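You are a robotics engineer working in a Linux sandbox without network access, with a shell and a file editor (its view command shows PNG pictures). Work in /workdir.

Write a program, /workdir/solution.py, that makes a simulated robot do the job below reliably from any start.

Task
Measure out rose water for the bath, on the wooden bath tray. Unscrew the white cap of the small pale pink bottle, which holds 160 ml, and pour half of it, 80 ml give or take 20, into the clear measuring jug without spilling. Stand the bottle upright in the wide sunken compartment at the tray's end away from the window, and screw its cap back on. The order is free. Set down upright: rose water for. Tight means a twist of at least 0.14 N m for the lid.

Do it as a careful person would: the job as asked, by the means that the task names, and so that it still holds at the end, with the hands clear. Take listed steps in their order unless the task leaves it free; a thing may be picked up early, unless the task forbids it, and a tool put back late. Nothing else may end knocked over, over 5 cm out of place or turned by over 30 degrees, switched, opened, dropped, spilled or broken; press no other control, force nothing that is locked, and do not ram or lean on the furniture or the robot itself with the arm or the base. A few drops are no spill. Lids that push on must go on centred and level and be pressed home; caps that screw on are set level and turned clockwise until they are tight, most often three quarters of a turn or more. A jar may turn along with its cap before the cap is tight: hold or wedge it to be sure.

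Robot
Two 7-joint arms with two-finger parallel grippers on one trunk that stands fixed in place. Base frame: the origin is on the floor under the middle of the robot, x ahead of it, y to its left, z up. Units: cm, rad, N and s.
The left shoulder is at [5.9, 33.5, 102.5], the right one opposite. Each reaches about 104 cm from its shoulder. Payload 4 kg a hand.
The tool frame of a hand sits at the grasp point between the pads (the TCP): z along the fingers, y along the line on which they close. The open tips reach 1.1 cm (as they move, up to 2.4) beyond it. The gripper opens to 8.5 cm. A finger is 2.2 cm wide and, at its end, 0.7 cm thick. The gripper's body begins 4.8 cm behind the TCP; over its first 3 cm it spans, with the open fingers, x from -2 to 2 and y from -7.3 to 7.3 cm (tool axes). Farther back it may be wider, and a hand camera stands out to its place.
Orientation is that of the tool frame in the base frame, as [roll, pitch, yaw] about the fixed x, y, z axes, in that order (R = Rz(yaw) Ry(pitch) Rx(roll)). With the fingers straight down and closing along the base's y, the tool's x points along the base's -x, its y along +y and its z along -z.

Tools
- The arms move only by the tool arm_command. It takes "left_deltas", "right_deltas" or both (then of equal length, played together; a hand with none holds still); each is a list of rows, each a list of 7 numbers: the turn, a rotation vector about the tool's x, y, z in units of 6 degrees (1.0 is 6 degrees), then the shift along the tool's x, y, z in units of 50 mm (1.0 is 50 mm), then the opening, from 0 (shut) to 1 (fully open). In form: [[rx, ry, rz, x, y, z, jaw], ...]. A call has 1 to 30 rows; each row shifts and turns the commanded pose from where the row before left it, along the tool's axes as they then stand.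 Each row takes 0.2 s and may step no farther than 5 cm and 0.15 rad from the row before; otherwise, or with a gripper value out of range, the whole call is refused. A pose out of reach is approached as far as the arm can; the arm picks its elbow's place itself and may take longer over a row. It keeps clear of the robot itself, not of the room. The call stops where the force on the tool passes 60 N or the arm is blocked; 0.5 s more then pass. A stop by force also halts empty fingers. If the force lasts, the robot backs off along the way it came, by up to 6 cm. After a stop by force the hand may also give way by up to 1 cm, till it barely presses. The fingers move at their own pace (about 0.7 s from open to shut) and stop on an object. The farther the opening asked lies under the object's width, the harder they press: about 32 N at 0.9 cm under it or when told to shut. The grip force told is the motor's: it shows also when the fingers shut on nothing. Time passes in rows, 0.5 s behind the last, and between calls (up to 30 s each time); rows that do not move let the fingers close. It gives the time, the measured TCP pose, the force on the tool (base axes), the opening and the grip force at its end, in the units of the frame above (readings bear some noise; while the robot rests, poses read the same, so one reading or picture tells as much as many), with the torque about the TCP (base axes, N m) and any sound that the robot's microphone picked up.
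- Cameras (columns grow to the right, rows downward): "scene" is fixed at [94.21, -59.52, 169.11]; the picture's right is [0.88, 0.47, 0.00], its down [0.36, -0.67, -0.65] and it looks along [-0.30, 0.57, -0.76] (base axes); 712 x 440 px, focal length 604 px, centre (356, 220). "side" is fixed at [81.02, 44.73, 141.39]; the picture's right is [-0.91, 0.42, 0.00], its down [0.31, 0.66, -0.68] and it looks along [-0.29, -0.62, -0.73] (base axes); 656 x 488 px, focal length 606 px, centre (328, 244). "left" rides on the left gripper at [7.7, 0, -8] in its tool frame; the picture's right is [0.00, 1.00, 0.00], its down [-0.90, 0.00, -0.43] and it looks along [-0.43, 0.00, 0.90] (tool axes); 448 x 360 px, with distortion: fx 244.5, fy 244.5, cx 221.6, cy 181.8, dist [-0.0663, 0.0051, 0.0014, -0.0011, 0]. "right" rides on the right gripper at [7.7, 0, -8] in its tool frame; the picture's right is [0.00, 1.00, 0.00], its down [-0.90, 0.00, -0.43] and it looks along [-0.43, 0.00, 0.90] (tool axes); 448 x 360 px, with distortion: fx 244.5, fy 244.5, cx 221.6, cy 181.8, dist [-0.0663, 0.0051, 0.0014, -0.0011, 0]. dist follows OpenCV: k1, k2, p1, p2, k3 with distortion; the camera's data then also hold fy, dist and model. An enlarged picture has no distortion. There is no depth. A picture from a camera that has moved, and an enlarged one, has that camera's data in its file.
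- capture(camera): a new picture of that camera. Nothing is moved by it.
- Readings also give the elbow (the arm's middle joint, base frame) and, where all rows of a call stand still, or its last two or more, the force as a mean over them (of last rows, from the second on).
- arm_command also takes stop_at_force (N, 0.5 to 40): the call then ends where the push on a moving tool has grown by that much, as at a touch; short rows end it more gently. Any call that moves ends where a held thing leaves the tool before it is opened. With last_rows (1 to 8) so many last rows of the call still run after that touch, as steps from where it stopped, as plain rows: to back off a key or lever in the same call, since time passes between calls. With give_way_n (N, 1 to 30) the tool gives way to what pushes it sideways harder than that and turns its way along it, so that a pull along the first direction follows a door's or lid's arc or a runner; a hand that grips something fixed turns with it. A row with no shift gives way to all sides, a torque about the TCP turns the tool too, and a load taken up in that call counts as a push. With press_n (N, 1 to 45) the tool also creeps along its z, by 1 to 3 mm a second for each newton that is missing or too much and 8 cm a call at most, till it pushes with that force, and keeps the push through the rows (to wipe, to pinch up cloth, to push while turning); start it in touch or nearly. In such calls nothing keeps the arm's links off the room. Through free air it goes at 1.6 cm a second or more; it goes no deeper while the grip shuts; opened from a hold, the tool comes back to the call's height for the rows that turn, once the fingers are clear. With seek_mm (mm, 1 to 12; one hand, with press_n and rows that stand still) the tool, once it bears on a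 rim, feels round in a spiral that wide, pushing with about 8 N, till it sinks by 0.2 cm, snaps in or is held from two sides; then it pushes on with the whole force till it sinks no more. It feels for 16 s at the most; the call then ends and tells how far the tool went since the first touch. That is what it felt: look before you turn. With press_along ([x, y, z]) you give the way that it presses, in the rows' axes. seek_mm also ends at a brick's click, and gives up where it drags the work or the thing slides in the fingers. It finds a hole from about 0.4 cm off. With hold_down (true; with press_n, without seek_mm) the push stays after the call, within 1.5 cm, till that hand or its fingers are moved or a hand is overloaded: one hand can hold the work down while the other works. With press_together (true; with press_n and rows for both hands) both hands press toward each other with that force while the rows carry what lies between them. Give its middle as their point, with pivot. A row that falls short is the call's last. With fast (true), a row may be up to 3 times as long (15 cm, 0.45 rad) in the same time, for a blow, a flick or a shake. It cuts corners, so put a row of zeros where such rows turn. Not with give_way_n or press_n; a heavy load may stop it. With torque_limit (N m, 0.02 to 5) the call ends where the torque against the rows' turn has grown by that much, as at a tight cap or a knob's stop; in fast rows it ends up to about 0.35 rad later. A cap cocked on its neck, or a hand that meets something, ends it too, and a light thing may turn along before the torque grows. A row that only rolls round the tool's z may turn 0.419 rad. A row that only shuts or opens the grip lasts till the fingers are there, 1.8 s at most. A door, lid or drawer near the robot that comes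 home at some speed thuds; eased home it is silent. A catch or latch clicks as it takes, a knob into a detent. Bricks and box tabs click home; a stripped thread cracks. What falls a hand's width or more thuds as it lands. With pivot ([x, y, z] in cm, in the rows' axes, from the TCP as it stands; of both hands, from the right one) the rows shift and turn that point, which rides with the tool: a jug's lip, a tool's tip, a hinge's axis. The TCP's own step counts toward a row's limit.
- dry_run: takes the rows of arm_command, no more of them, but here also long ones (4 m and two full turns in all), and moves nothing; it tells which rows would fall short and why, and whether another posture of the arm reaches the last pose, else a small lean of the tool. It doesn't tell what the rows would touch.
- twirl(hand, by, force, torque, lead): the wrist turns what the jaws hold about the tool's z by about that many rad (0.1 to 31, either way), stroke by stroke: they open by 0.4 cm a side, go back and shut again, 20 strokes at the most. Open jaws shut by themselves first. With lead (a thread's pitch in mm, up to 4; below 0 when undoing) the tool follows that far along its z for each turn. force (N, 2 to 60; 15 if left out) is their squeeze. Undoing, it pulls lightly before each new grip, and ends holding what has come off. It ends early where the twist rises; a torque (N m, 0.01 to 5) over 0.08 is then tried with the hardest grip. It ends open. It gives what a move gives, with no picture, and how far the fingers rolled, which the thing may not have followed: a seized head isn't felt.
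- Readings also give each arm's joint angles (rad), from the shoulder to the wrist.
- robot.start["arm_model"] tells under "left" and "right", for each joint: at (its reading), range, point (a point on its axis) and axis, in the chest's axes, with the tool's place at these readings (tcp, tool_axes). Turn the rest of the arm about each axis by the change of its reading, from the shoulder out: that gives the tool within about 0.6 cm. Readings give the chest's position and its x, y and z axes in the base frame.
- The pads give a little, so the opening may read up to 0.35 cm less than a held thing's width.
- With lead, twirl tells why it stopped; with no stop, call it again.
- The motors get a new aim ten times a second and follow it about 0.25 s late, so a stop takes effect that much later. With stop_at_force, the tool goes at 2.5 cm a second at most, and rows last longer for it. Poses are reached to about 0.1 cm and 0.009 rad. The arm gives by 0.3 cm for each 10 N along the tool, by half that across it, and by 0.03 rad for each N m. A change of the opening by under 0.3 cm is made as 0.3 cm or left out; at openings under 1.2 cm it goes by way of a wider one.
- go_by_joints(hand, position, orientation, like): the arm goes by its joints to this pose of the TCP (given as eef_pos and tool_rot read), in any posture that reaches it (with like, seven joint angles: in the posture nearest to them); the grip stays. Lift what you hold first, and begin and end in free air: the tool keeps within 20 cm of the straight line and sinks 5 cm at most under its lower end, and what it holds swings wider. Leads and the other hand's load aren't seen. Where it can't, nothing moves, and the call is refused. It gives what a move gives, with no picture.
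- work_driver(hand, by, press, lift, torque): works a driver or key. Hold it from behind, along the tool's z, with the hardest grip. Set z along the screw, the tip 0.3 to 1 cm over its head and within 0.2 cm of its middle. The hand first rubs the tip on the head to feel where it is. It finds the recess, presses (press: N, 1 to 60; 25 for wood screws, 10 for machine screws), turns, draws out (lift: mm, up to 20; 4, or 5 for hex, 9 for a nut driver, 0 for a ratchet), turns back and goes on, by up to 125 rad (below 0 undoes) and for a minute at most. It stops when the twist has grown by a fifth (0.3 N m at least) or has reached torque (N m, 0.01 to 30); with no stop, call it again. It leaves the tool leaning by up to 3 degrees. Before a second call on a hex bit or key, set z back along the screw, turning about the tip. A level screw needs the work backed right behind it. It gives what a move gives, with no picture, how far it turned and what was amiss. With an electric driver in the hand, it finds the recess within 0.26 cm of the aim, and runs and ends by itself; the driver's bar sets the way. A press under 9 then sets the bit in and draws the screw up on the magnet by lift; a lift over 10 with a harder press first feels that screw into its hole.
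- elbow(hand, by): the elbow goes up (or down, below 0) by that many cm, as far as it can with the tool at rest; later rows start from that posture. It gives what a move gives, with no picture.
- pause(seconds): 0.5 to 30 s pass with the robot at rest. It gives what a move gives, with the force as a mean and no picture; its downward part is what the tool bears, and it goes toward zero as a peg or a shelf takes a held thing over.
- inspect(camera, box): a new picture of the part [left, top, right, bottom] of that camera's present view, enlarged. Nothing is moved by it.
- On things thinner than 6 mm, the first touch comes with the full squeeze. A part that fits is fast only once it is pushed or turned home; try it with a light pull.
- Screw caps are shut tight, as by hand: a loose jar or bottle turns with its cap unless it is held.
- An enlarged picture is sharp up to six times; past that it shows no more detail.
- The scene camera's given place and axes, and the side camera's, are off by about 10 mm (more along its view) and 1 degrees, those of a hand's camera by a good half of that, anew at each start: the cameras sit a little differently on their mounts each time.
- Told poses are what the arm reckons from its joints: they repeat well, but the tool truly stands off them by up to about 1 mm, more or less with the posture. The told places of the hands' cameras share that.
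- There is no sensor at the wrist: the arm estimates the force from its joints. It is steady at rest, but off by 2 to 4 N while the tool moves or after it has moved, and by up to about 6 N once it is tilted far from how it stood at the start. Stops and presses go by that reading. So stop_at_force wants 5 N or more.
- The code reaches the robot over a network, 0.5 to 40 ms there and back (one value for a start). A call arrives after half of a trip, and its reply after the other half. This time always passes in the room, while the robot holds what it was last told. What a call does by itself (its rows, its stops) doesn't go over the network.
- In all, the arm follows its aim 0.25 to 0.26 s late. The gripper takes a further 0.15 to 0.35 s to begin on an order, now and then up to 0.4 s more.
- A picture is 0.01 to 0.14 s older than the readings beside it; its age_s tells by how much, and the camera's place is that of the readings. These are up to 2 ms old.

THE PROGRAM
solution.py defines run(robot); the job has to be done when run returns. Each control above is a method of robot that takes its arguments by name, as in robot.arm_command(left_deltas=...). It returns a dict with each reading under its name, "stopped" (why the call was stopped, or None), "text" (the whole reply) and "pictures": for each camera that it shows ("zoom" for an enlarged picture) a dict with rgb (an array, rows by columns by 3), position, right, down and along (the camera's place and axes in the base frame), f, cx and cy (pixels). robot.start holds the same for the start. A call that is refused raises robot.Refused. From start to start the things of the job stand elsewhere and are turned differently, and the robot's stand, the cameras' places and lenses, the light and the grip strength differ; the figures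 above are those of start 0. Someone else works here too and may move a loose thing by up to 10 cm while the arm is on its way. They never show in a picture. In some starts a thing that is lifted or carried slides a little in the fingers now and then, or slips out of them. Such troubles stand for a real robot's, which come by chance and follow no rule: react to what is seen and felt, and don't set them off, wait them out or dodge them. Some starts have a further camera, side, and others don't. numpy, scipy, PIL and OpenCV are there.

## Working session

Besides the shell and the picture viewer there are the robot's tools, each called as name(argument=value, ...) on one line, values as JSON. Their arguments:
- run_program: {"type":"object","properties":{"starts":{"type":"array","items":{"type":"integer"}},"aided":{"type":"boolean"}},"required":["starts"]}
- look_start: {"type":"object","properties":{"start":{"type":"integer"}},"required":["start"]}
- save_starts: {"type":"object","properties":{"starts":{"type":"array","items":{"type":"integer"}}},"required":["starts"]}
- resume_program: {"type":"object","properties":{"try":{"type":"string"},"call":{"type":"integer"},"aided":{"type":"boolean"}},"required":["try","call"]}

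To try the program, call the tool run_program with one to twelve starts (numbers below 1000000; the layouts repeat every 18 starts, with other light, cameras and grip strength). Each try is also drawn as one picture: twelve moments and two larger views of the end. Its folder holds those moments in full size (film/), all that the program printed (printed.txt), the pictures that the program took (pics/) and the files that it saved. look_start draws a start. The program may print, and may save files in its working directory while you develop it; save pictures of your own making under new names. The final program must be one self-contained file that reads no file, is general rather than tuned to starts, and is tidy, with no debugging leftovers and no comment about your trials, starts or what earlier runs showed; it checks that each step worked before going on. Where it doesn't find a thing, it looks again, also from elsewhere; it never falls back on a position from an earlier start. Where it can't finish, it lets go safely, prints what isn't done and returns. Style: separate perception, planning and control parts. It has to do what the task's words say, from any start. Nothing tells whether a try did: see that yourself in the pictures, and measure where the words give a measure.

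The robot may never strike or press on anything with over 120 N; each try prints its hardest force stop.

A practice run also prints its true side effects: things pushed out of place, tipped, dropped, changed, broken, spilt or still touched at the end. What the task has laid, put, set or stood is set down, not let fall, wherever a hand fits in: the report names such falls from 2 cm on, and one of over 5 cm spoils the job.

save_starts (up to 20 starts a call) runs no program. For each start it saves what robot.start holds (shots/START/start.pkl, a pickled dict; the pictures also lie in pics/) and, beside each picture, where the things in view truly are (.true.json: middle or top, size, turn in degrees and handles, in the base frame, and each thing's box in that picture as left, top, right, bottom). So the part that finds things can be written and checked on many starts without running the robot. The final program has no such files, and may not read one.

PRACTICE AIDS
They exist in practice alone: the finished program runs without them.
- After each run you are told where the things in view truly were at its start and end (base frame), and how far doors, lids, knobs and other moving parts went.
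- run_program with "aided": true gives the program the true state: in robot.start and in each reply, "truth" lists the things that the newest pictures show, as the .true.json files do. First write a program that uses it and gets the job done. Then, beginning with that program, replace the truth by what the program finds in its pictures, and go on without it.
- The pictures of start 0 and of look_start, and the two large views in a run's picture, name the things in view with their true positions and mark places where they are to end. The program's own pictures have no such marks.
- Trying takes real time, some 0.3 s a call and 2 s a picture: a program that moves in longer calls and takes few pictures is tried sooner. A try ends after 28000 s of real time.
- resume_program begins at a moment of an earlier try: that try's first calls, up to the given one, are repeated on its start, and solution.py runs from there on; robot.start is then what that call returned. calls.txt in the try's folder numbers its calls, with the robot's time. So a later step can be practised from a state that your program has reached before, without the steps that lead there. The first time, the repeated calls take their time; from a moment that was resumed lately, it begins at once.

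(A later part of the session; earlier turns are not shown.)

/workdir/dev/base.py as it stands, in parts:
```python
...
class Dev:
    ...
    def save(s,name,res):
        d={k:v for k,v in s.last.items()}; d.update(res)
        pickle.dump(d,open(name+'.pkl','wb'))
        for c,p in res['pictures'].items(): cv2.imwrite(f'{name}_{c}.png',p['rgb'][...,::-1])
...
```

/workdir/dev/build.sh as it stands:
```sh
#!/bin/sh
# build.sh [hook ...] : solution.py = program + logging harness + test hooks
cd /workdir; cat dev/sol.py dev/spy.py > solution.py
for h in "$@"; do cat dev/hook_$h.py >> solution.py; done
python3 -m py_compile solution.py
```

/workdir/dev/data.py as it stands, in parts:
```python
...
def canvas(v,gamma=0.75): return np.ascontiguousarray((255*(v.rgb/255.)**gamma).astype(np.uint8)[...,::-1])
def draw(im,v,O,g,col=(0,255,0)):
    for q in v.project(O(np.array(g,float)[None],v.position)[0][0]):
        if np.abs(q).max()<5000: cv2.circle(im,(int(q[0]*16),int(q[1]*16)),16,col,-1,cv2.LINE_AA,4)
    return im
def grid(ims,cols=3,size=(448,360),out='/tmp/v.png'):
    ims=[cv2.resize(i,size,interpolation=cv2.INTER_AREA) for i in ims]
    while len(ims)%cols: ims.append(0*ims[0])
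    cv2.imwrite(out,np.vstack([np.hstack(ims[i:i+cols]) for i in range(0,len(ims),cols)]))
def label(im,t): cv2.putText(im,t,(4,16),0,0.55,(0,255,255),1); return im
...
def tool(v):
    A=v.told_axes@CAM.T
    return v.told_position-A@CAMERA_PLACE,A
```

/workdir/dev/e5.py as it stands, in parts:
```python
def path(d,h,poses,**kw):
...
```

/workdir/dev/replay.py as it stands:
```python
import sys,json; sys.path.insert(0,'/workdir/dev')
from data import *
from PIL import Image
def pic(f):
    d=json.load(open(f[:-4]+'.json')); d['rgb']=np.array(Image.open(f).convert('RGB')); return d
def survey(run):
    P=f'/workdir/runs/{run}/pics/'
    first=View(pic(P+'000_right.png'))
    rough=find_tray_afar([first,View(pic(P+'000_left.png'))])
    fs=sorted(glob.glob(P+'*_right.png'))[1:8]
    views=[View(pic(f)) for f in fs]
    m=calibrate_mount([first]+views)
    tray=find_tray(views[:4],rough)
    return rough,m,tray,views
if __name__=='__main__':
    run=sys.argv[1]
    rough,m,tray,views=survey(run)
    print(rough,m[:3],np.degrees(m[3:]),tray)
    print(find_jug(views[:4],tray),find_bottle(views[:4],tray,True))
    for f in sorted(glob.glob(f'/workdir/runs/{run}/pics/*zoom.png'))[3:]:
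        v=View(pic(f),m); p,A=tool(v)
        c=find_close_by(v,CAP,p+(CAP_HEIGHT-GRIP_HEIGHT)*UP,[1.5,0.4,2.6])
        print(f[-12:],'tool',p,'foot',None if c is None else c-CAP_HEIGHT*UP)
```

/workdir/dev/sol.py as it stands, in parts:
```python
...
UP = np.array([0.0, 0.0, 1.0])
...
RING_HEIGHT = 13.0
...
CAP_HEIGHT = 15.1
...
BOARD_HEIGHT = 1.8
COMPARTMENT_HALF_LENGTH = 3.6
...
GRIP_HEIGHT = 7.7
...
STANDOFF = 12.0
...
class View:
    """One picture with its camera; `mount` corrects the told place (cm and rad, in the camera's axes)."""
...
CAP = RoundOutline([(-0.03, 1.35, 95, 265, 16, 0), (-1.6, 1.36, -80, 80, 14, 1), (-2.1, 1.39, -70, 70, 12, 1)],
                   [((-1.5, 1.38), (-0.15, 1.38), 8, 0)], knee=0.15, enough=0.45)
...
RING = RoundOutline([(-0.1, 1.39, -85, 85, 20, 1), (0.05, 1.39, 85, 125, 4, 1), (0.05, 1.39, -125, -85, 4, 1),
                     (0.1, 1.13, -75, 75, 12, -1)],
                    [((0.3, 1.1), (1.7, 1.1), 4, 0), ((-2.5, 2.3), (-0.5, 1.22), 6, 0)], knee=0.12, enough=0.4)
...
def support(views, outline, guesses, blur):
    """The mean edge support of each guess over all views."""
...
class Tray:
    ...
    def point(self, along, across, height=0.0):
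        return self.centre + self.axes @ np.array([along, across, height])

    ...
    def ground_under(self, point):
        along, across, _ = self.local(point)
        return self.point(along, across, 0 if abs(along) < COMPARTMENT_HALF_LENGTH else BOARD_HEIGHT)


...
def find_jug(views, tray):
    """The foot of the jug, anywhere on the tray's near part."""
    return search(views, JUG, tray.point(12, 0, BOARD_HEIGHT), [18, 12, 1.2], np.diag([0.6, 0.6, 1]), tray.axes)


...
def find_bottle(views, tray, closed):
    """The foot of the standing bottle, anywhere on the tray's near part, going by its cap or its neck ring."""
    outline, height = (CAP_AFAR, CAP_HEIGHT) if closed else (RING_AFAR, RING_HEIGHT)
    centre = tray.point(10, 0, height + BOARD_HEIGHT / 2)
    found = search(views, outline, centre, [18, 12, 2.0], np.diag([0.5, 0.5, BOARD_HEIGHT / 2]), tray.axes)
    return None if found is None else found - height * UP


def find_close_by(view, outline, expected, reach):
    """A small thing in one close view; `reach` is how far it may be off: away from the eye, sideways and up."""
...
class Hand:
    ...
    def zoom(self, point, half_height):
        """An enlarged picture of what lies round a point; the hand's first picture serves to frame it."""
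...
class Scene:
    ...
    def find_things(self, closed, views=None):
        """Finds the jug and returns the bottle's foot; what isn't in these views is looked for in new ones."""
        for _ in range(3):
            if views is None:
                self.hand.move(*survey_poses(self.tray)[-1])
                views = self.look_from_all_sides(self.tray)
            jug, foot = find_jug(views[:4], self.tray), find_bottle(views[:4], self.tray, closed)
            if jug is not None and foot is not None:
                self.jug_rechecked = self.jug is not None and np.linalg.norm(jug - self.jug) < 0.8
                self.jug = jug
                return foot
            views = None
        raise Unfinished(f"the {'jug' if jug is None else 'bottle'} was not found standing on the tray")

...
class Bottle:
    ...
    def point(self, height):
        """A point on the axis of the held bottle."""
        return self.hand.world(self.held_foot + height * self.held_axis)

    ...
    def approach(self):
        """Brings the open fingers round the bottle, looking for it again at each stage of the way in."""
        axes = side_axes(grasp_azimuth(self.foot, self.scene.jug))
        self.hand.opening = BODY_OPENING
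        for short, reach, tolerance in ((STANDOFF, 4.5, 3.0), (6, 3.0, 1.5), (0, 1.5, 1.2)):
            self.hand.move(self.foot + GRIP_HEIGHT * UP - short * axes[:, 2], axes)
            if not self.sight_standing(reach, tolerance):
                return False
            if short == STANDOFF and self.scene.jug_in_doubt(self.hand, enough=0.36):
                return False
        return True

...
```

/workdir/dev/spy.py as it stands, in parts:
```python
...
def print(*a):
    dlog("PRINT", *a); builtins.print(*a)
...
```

```bash
cd /workdir; cat > dev/zs.py <<'E'
import sys; sys.path.insert(0,'/workdir/dev')
from replay import *
from multiprocessing import Pool
def one(d):
    run=d.split('/')[-1]
    try:
        rough,m,tray,views=survey(run)
        jug,foot=find_jug(views[:4],tray),find_bottle(views[:4],tray,True)
        zs=sorted(glob.glob(d+'/pics/*zoom.png'))
        out=[]
        for f in zs[:4]:
            v=View(pic(f),m)
            c=find_close_by(v,CAP,foot+CAP_HEIGHT*UP,[1.5,1.5,1.2])
            out.append(np.nan if c is None else c[2]-CAP_HEIGHT-1.8)
        n=len(open(d+'/calls.txt').readlines())
        return f"{run} n{n} tray {tray.centre} jug {jug[2]-1.8:.2f} bottle {foot[2]-1.8:.2f} close {np.array(out)} | tray-bottle {tray.centre[2]-foot[2]+1.8:.2f}"
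    except Exception as e: return f"{run} ERR {e}"
if __name__=='__main__':
    ds=sorted(sum((glob.glob('/workdir/runs/'+p) for p in sys.argv[1:]),[]))
    with Pool(4) as p:
        for r in p.imap(one,ds): print(r,flush=True)
E
nproc; OMP_NUM_THREADS=1 python3 dev/zs.py '044_*' '032_*' '029_*' '020_*'
```

```text
2
020_start108 n93 tray [68.02  1.08 56.97] jug 57.38 bottle 57.02 close [57.05 57.08 57.12 57.07] | tray-bottle -0.06
020_start109 n91 tray [73.    0.99 56.91] jug 56.94 bottle 56.71 close [56.86 56.9  56.93 56.87] | tray-bottle 0.20
020_start110 n94 tray [68.    1.   56.91] jug 57.12 bottle 57.02 close [57.05 57.05 57.07 57.06] | tray-bottle -0.11
020_start111 n93 tray [72.98  1.02 56.91] jug 57.03 bottle 56.93 close [56.79 56.86 56.86 56.9 ] | tray-bottle -0.03
020_start112 n94 tray [62.97  6.08 57.  ] jug 57.28 bottle 56.97 close [57.16 57.13 57.12 57.12] | tray-bottle 0.03
020_start113 n103 tray [73.02  0.87 56.94] jug 57.06 bottle 56.88 close [56.84 56.9  56.88 56.87] | tray-bottle 0.06
020_start114 n91 tray [67.92  0.88 56.97] jug 57.12 bottle 56.97 close [56.92 56.98 57.1  56.84] | tray-bottle -0.00
020_start115 n93 tray [67.84  0.96 57.12] jug 57.31 bottle 57.13 close [57.13 57.11 57.26 57.21] | tray-bottle -0.00
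020_start116 n94 tray [67.98  1.06 56.94] jug 57.16 bottle 56.82 close [56.99 56.97 56.99 56.97] | tray-bottle 0.11
020_start117 n94 tray [72.97 -4.12 56.91] jug 56.97 bottle 57.02 close [56.89 56.97 56.93 56.96] | tray-bottle -0.11
020_start118 n94 tray [73.12  0.96 56.69] jug 56.62 bottle 56.69 close [56.73 56.71 56.72 56.72] | tray-bottle -0.00
020_start119 n93 tray [68.   -4.01 56.94] jug 57.06 bottle 57.05 close [57.04 57.01 57.01 57.01] | tray-bottle -0.11
029_start4100 n74 tray [62.83  6.01 56.88] jug 57.03 bottle 56.93 close [56.83 56.88 56.92 56.92] | tray-bottle -0.06
029_start4101 n102 tray [67.92  0.98 57.09] jug 57.25 bottle 56.84 close [56.95 57.1  57.17 57.05] | tray-bottle 0.25
029_start4102 n99 tray [62.86  5.94 56.69] jug 56.75 bottle 56.63 close [56.57 56.64 56.63 56.66] | tray-bottle 0.06
029_start4103 n101 tray [67.95 -4.04 56.84] jug 57.06 bottle 56.87 close [56.85 56.9  56.92 56.89] | tray-bottle -0.03
029_start4104 n99 tray [67.91  0.92 56.81] jug 56.97 bottle 56.78 close [56.73 56.83 56.79 56.81] | tray-bottle 0.03
029_start4105 n118 tray [72.88  1.02 57.  ] jug 57.25 bottle 57.00 close [57.06 57.06 57.07 57.07] | tray-bottle -0.00
029_start4106 n102 tray [68.08  0.92 56.91] jug 57.16 bottle 57.02 close [57.01 57.02 57.02 56.99] | tray-bottle -0.11
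029_start4107 n102 tray [72.95  0.96 57.  ] jug 57.12 bottle 56.89 close [56.87 56.97 56.97 56.96] | tray-bottle 0.11
029_start4108 n100 tray [62.91  5.94 56.84] jug 57.22 bottle 57.01 close [56.92 57.01 56.99 56.96] | tray-bottle -0.17
029_start4109 n99 tray [73.02  0.8  56.84] jug 56.97 bottle 56.87 close [56.81 56.84 56.91 56.91] | tray-bottle -0.03
029_start4110 n99 tray [67.91  1.   57.16] jug 57.22 bottle 57.16 close [57.14 57.16 57.25 57.22] | tray-bottle -0.00
029_start4111 n100 tray [67.97  1.09 56.94] jug 57.16 bottle 56.91 close [56.96 56.98 57.   56.99] | tray-bottle 0.03
032_start5200 n103 tray [62.94  5.95 56.94] jug 57.06 bottle 56.97 close [57.   57.03 57.03 57.01] | tray-bottle -0.03
032_start5201 n102 tray [67.95 -3.98 57.09] jug 57.22 bottle 57.09 close [57.24 57.22 57.24 57.21] | tray-bottle -0.00
032_start5202 n65 tray [67.88  0.95 56.91] jug 57.03 bottle 56.91 close [56.83 56.88 56.93 56.92] | tray-bottle -0.00
032_start5203 n100 tray [72.98  0.92 56.97] jug 57.09 bottle 56.77 close [56.93 57.01 56.9  57.01] | tray-bottle 0.20
032_start5204 n101 tray [67.91  1.07 57.03] jug 57.12 bottle 56.98 close [57.01 57.08 57.12 57.11] | tray-bottle 0.06
032_start5205 n101 tray [72.88  0.96 56.88] jug 57.00 bottle 56.76 close [56.74 56.82 56.88 56.8 ] | tray-bottle 0.11
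032_start5206 n111 tray [62.95  5.91 56.91] jug 57.06 bottle 57.02 close [56.94 56.97 56.97 56.93] | tray-bottle -0.11
032_start5207 n101 tray [72.89  0.91 56.94] jug 57.09 bottle 56.91 close [56.89 56.94 56.97 56.99] | tray-bottle 0.03
032_start5208 n101 tray [67.95  1.01 56.94] jug 57.12 bottle 56.77 close [57.02 56.98 56.99 56.96] | tray-bottle 0.17
032_start5209 n101 tray [68.    0.97 56.81] jug 57.06 bottle 56.84 close [56.86 56.83 56.91 56.88] | tray-bottle -0.03
032_start5210 n5 tray [68.06  0.86 58.25] jug 58.38 bottle 57.72 close [] | tray-bottle 0.53
032_start5211 n101 tray [72.97 -4.11 56.91] jug 57.19 bottle 57.10 close [56.99 57.02 57.05 57.04] | tray-bottle -0.20
044_start7400 n104 tray [67.95  0.92 56.84] jug 57.06 bottle 56.96 close [56.84 56.96 56.96 56.97] | tray-bottle -0.11
044_start7401 n58 tray [72.83  0.81 56.5 ] jug 57.50 bottle 57.29 close [57.4  57.44 57.41 57.4 ] | tray-bottle -0.79
044_start7402 n109 tray [63.    5.8  56.84] jug 57.09 bottle 56.87 close [56.82 56.92 56.91 56.89] | tray-bottle -0.03
044_start7403 n111 tray [73.    0.97 56.81] jug 57.00 bottle 56.93 close [57.03 56.91 56.93 56.99] | tray-bottle -0.11
044_start7404 n118 tray [67.84  1.01 56.91] jug 57.09 bottle 56.91 close [56.95 57.01 56.98 57.  ] | tray-bottle -0.00
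044_start7405 n105 tray [67.94  0.88 56.78] jug 57.09 bottle 56.89 close [56.82 56.92 56.87 56.88] | tray-bottle -0.11
044_start7406 n110 tray [67.95  1.14 57.12] jug 57.38 bottle 57.10 close [57.22 57.24 57.24 57.24] | tray-bottle 0.03
044_start7407 n123 tray [73.03 -4.04 57.  ] jug 57.06 bottle 57.08 close [57.11 57.06 57.08 57.12] | tray-bottle -0.08
044_start7408 n110 tray [72.94  0.81 56.91] jug 57.09 bottle 56.99 close [56.83 56.9  56.75 56.91] | tray-bottle -0.08
044_start7409 n109 tray [67.97 -4.1  56.94] jug 57.00 bottle 56.99 close [56.87 56.97 56.96 56.95] | tray-bottle -0.06
044_start7410 n109 tray [67.98 -4.01 56.81] jug 57.00 bottle 56.93 close [56.86 56.87 56.87 56.88] | tray-bottle -0.11
044_start7411 n179 tray [73.    0.97 56.88] jug 57.06 bottle 56.90 close [56.89 56.95 56.98 56.93] | tray-bottle -0.03
```

```bash
cd /workdir; awk '{printf "%s:%s ", $1, substr($4,1,3)}' runs/044_start7411/calls.txt; echo; cat runs/044_start7411/printed.txt; wc -l runs/044_start74*/calls.txt
```

```text
1:arm 2:go_ 3:cap 4:go_ 5:cap 6:go_ 7:cap 8:go_ 9:cap 10:go_ 11:cap 12:go_ 13:cap 14:go_ 15:cap 16:arm 17:ins 18:cap 19:arm 20:ins 21:arm 22:ins 23:arm 24:arm 25:ins 26:ins 27:arm 28:ins 29:arm 30:ins 31:arm 32:ins 33:arm 34:ins 35:arm 36:ins 37:arm 38:ins 39:arm 40:ins 41:arm 42:arm 43:ins 44:arm 45:arm 46:ins 47:arm 48:ins 49:arm 50:go_ 51:arm 52:ins 53:arm 54:arm 55:ins 56:arm 57:arm 58:twi 59:arm 60:ins 61:arm 62:arm 63:go_ 64:arm 65:ins 66:arm 67:ins 68:arm 69:ins 70:cap 71:arm 72:arm 73:arm 74:ins 75:arm 76:ins 77:arm 78:ins 79:arm 80:ins 81:arm 82:arm 83:ins 84:arm 85:arm 86:arm 87:ins 88:cap 89:arm 90:ins 91:arm 92:arm 93:arm 94:go_ 95:cap 96:go_ 97:cap 98:go_ 99:cap 100:go_ 101:cap 102:go_ 103:cap 104:go_ 105:cap 106:go_ 107:cap 108:arm 109:ins 110:arm 111:ins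 112:arm 113:arm 114:arm 115:go_ 116:cap 117:go_ 118:cap 119:go_ 120:cap 121:go_ 122:cap 123:go_ 124:cap 125:go_ 126:cap 127:go_ 128:cap 129:arm 130:ins 131:arm 132:ins 133:arm 134:arm 135:arm 136:go_ 137:cap 138:go_ 139:cap 140:go_ 141:cap 142:go_ 143:cap 144:go_ 145:cap 146:go_ 147:cap 148:go_ 149:cap 150:arm 151:ins 152:arm 153:ins 154:arm 155:ins 156:arm 157:arm 158:ins 159:ins 160:arm 161:go_ 162:ins 163:arm 164:arm 165:arm 166:arm 167:arm 168:arm 169:arm 170:twi 171:arm 172:arm 173:ins 174:arm 175:arm 176:arm 177:arm 178:ins 179:arm 
Done.
  104 runs/044_start7400/calls.txt
   58 runs/044_start7401/calls.txt
  109 runs/044_start7402/calls.txt
  111 runs/044_start7403/calls.txt
  118 runs/044_start7404/calls.txt
  105 runs/044_start7405/calls.txt
  110 runs/044_start7406/calls.txt
  123 runs/044_start7407/calls.txt
  110 runs/044_start7408/calls.txt
  109 runs/044_start7409/calls.txt
  109 runs/044_start7410/calls.txt
  179 runs/044_start7411/calls.txt
 1345 total
```

```bash
cd /workdir; ls runs/044_start7411/pics | grep png | tr '\n' ' '; cat > dev/m2.py <<'E'
import sys,glob
from PIL import Image, ImageDraw
run,lo,hi=sys.argv[1],int(sys.argv[2]),int(sys.argv[3]); kind=sys.argv[4] if len(sys.argv)>4 else ''
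fs=[f for f in sorted(glob.glob(f'/workdir/runs/{run}/pics/*{kind}.png')) if lo<=int(f.split('/')[-1][:3])<=hi]
cols=5; w,h=308,248
W=Image.new('RGB',(w*cols,h*((len(fs)+cols-1)//cols)))
for i,f in enumerate(fs):
    m=Image.open(f).convert('RGB').resize((w,h)); ImageDraw.Draw(m).text((3,3),f.split('/')[-1],fill='yellow'); W.paste(m,((i%cols)*w,(i//cols)*h))
W.save('/workdir/dev/m.png')
E
python3 dev/m2.py 044_start7411 85 230 zoom
```

```text
000_left.png 000_right.png 000_scene.png 000_side.png 004_right.png 007_right.png 010_right.png 013_right.png 015_right.png 017_right.png 020_right.png 023_zoom.png 024_right.png 026_zoom.png 028_zoom.png 032_zoom.png 033_zoom.png 035_zoom.png 037_zoom.png 039_zoom.png 042_zoom.png 044_zoom.png 047_zoom.png 049_zoom.png 053_zoom.png 056_zoom.png 058_zoom.png 063_zoom.png 067_zoom.png 074_zoom.png 080_zoom.png 082_zoom.png 085_zoom.png 086_left.png 092_zoom.png 094_zoom.png 096_zoom.png 099_zoom.png 102_zoom.png 106_zoom.png 107_right.png 109_zoom.png 116_right.png 118_right.png 121_right.png 123_right.png 125_right.png 128_right.png 130_right.png 132_zoom.png 134_zoom.png 140_right.png 143_right.png 145_right.png 148_right.png 150_right.png 152_right.png 154_right.png 156_zoom.png 158_zoom.png 164_right.png 167_right.png 169_right.png 171_right.png 174_right.png 176_right.png 178_right.png 180_zoom.png 182_zoom.png 184_zoom.png 187_zoom.png 188_zoom.png 192_zoom.png 205_zoom.png 210_zoom.png 
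```

View /workdir/dev/m.png

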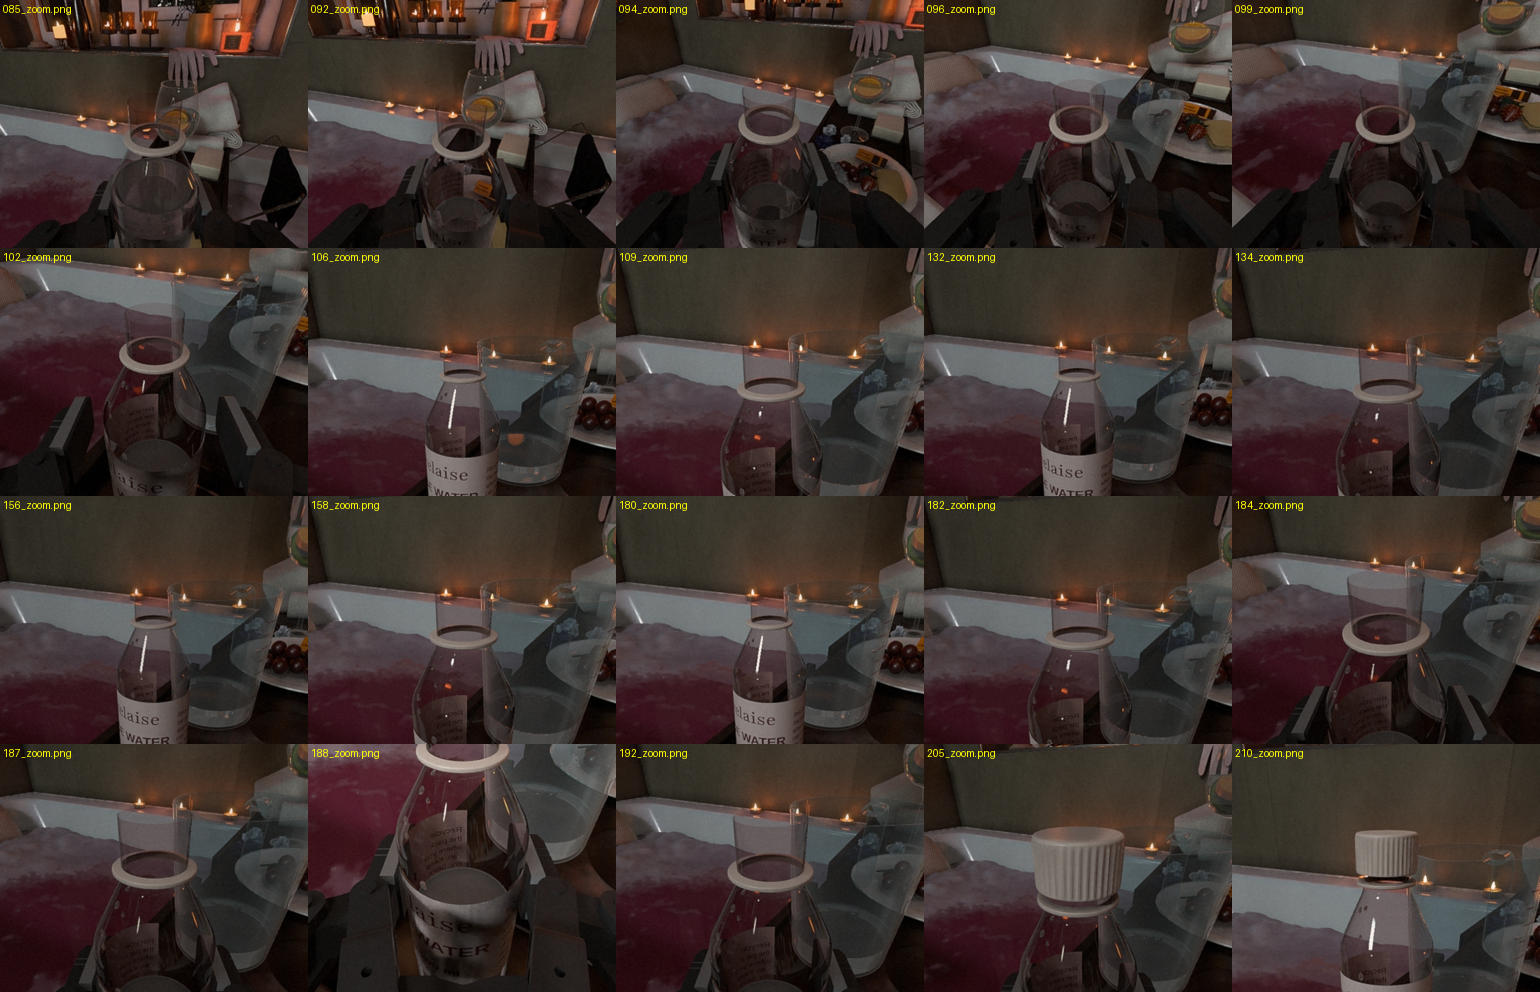

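```bash
cd /workdir; cat > dev/r2.py <<'E'
import sys; sys.path.insert(0,'/workdir/dev')
from replay import *
run='044_start7411'
rough,m,tray,views=survey(run)
print(tray, m)
ims=[]
weak=replace(RING,enough=-1)
for n,reach in ((85,1.5),(92,1.5),(94,1.5),(96,1.5),(99,1.5),(102,1.5),(106,4.5),(109,3),(132,4.5),(134,3),(156,4.5),(158,3),(180,4.5),(182,3),(184,1.5),(187,.8)):
    v=View(pic(f'/workdir/runs/{run}/pics/{n:03d}_zoom.png'),m); p,A=tool(v)
    if n<100: exp=p+(RING_HEIGHT-GRIP_HEIGHT)*UP; R=[1.5,0.4,2.6]
    else: exp=np.array([72.7,5.9,tray.centre[2]+RING_HEIGHT]); R=[reach,reach,1.2]
    c=find_close_by(v,weak,exp,R)
    s=support([v],RING,c[None],1)[0]
    print(n,'tool',p,'foot',c-RING_HEIGHT*UP,f'{s:.2f}')
    ims.append(label(draw(canvas(v),v,RING,c),f'{n} {s:.2f}'))
grid(ims,4,size=(384,308))
E
python3 dev/r2.py
```

```text
Tray(centre=array([73.  ,  0.97, 56.88]), yaw=np.float64(0.0024999999999999996)) [-0.02  0.15 -0.61 -0.01 -0.    0.  ]
85 tool [87.49 -2.83 79.78] foot [87.49 -2.85 71.49] 0.58
92 tool [87.91 -2.55 80.17] foot [87.69 -2.66 71.13] 0.66
94 tool [72.92  6.12 82.06] foot [72.58  5.93 73.15] 0.66
96 tool [73.23  6.17 69.61] foot [72.89  5.98 60.71] 0.71
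99 tool [73.23  6.17 66.02] foot [72.86  5.95 57.14] 0.73
102 tool [73.14  6.11 66.01] foot [73.93  6.57 56.88] 0.69
106 tool [63.62  0.65 65.92] foot [75.52  7.51 56.54] 0.51
109 tool [70.37  4.59 64.82] foot [74.19  6.72 56.87] 0.51
132 tool [63.25  0.47 66.23] foot [75.86  7.72 56.33] 0.49
134 tool [70.73  4.68 64.64] foot [74.03  6.65 56.94] 0.51
156 tool [63.32  0.43 66.17] foot [75.17  7.35 56.61] 0.47
158 tool [70.35  4.61 64.86] foot [74.2   6.73 56.87] 0.54
180 tool [63.33  0.49 66.24] foot [75.79  7.68 56.39] 0.49
182 tool [70.52  4.73 64.62] foot [74.5   6.9  56.76] 0.48
184 tool [74.73  6.93 64.45] foot [73.89  6.53 56.96] 0.70
187 tool [73.78  6.48 64.48] foot [73.45  6.19 57.21] 0.41
```

View /tmp/v.png

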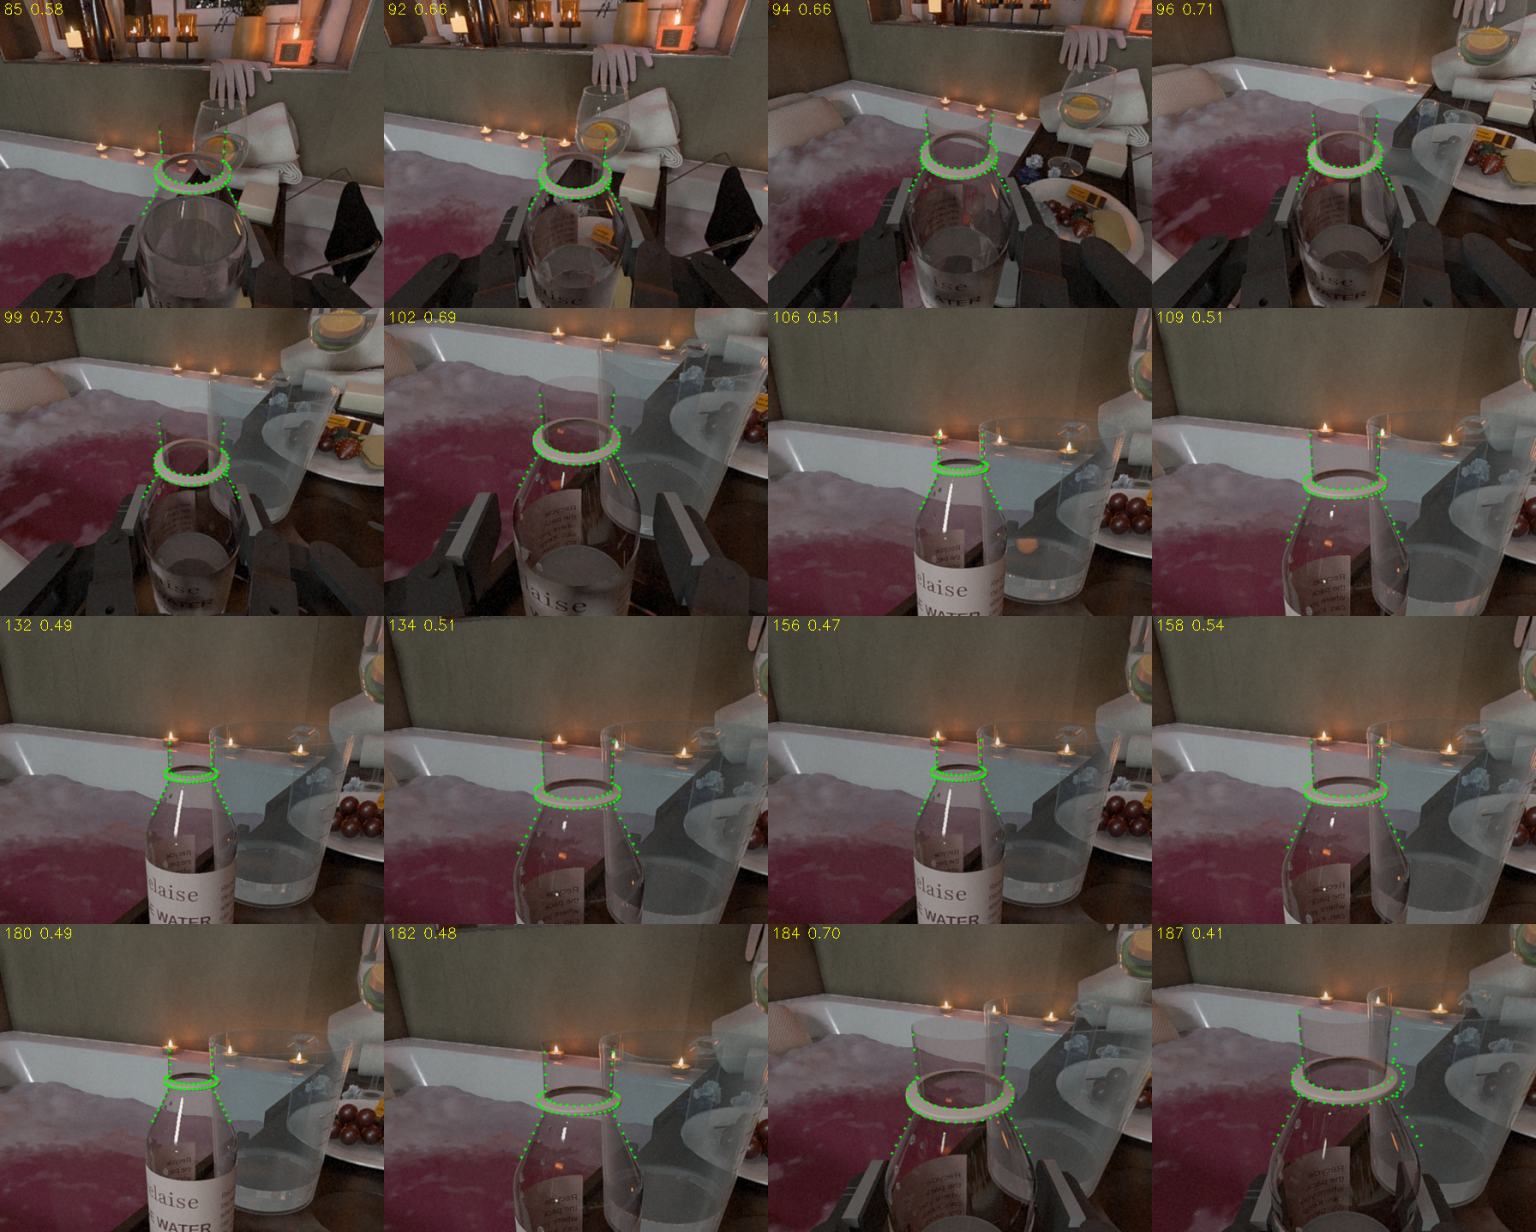

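```bash
cd /workdir; python3 - <<'E'
s=open('dev/sol.py').read()
old='''        return self.point(along, across, 0 if abs(along) < COMPARTMENT_HALF_LENGTH else BOARD_HEIGHT)
'''
new=old+'''
    def levelled(self, feet):
        """The tray at the median of the heights that its own outline and the things standing on it give."""
        rises = [0] + [foot[2] - self.ground_under(foot)[2] for foot in feet]
        return replace(self, centre=self.centre + np.median(rises) * UP)
'''
assert s.count(old)==1; s=s.replace(old,new)
old='''                self.jug = jug
                return foot
'''
new='''                self.jug, self.tray = jug, self.tray.levelled([jug, foot])
                return foot
'''
assert s.count(old)==1; s=s.replace(old,new)
old='((STANDOFF, 4.5, 3.0), (6, 3.0, 1.5), (0, 1.5, 1.2))'
new='((STANDOFF, 4.5, 3.5), (6, 3.0, 2.5), (0, 1.5, 1.2))'
assert s.count(old)==1; s=s.replace(old,new)
open('dev/sol.py','w').write(s)
E
cat > dev/r3.py <<'E'
import sys; sys.path.insert(0,'/workdir/dev')
from replay import *
for run in ('044_start7401','044_start7406','029_start4102'):
    rough,m,tray,views=survey(run)
    print(run, tray.centre, tray.levelled([find_jug(views[:4],tray),find_bottle(views[:4],tray,True)]).centre)
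E
python3 dev/r3.py; dev/build.sh; cat dev/events.py; cat dev/brief.sh
```

```text
044_start7401 [72.83  0.81 56.5 ] [72.83  0.81 57.29]
044_start7406 [67.95  1.14 57.12] [67.95  1.14 57.12]
029_start4102 [62.86  5.94 56.69] [62.86  5.94 56.69]
"""Lists what is out of the ordinary in the logs: slides, stops, rejections, moved things."""
import re,sys,glob,numpy as np
np.set_printoptions(precision=1,suppress=True)
for f in sorted(sum([glob.glob(f'/workdir/runs/{a}/log.txt') for a in sys.argv[1:]],[]),key=lambda f:(f.split('_')[0],int(f.split('start')[1].split('/')[0]))):
    out=[];prev={};pB=pJ=None;levels=[];rolled=[];n=0;held=False
    for l in open(f):
        if l[0].isdigit(): n=int(l.split()[0])
        if 'REJECTED' in l: out.append(f'{n} '+' '.join(l.split()[1:2]+l.split()[-3:-1]))
        if 'REFUSED' in l or 'Trouble' in l or 'Not done' in l or 'Error' in l: out.append(l.strip()[:150])
        if l.startswith('    level'): levels.append(l.split()[2])
        if 'fingers rolled: ' in l: rolled.append(re.search(r'rolled: (-?[\d.]+)',l)[1][:4])
        if l[0].isdigit() and ('left the tool' in l or 'heard' in l or 'out of reach' in l or 'blocked' in l): out.append(f'{n} {l.split()[2][-28:]} '+l[l.index("['" if "['" in l else '["'):].strip()[:75])
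        if 'press' in l and 'stay' in l: out.append(f'{n} press')
        if re.search(r'set_on_neck>stay',l): out.append(f'{n} press/seek')
        m=re.match(r'(\d+) t[\d.]+ (\S+) (left|right) (\[.*?\]) w ([\d.]+)',l)
        T={k:(np.array(eval(v)),int(t)) for k,v,t in re.findall(r' ([BLJ])(\[[^]]*\])t(\d+)',l)}
        if 'J' in T:
            if pJ is not None and np.linalg.norm(T['J'][0]-pJ)>0.3: out.append(f"{n} {l.split()[2][-25:]} JUG MOVED {T['J'][0]-pJ}")
            pJ=T['J'][0]
        if m and m[3]=='right' and 'B' in T:
            now=4<float(m[5])<5.2; d=T['B'][0]-np.array(eval(m[4]))
            if now and held and 'tip_out' not in m[2] or (now and held and T['B'][1]<20):
                if np.linalg.norm(d-prev['B'][0])>0.35 or abs(T['B'][1]-prev['B'][1])>3: out.append(f"{n} {m[2][-25:]} slide {d-prev['B'][0]} tilt {prev['B'][1]}>{T['B'][1]}")
            if not('tip_out' in m[2] and T['B'][1]>20): prev['B']=(d,T['B'][1])
            if not now and not held and pB is not None and np.linalg.norm(T['B'][0]-pB)>0.6: out.append(f"{n} {m[2][-25:]} BOTTLE MOVED {T['B'][0]-pB}")
            held=now;pB=T['B'][0]
        if m and m[3]=='left' and 'L' in T:
            if 2<float(m[5])<3:
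                d=np.linalg.norm(T['L'][0]-np.array(eval(m[4])))
                if 'L' in prev and abs(d-prev['L'])>0.2: out.append(f"{n} {m[2][-25:]} cap slide {prev['L']:.1f}>{d:.1f} tilt {T['L'][1]}")
                prev['L']=d
            else: prev.pop('L',None)
    print(f.split('/')[-2],n,'calls ml',levels,'rolled',rolled)
    for o in out: print('     ',o)
#!/bin/sh
# brief.sh RUN FROM TO : compact log
awk -v a=${2:-0} -v b=${3:-9999} '/^[0-9]+ /{n=$1} n>=a && n<=b' /workdir/runs/$1/log.txt | grep -v " inspect \(left\|right\)\| capture " | sed 's/ q \[[^]]*\]//; s/ J\[[^]]*\]t0y0//; s/; the commanded pose.*//; s/stopped in row/stop/' | cut -c1-${4:-230}
```

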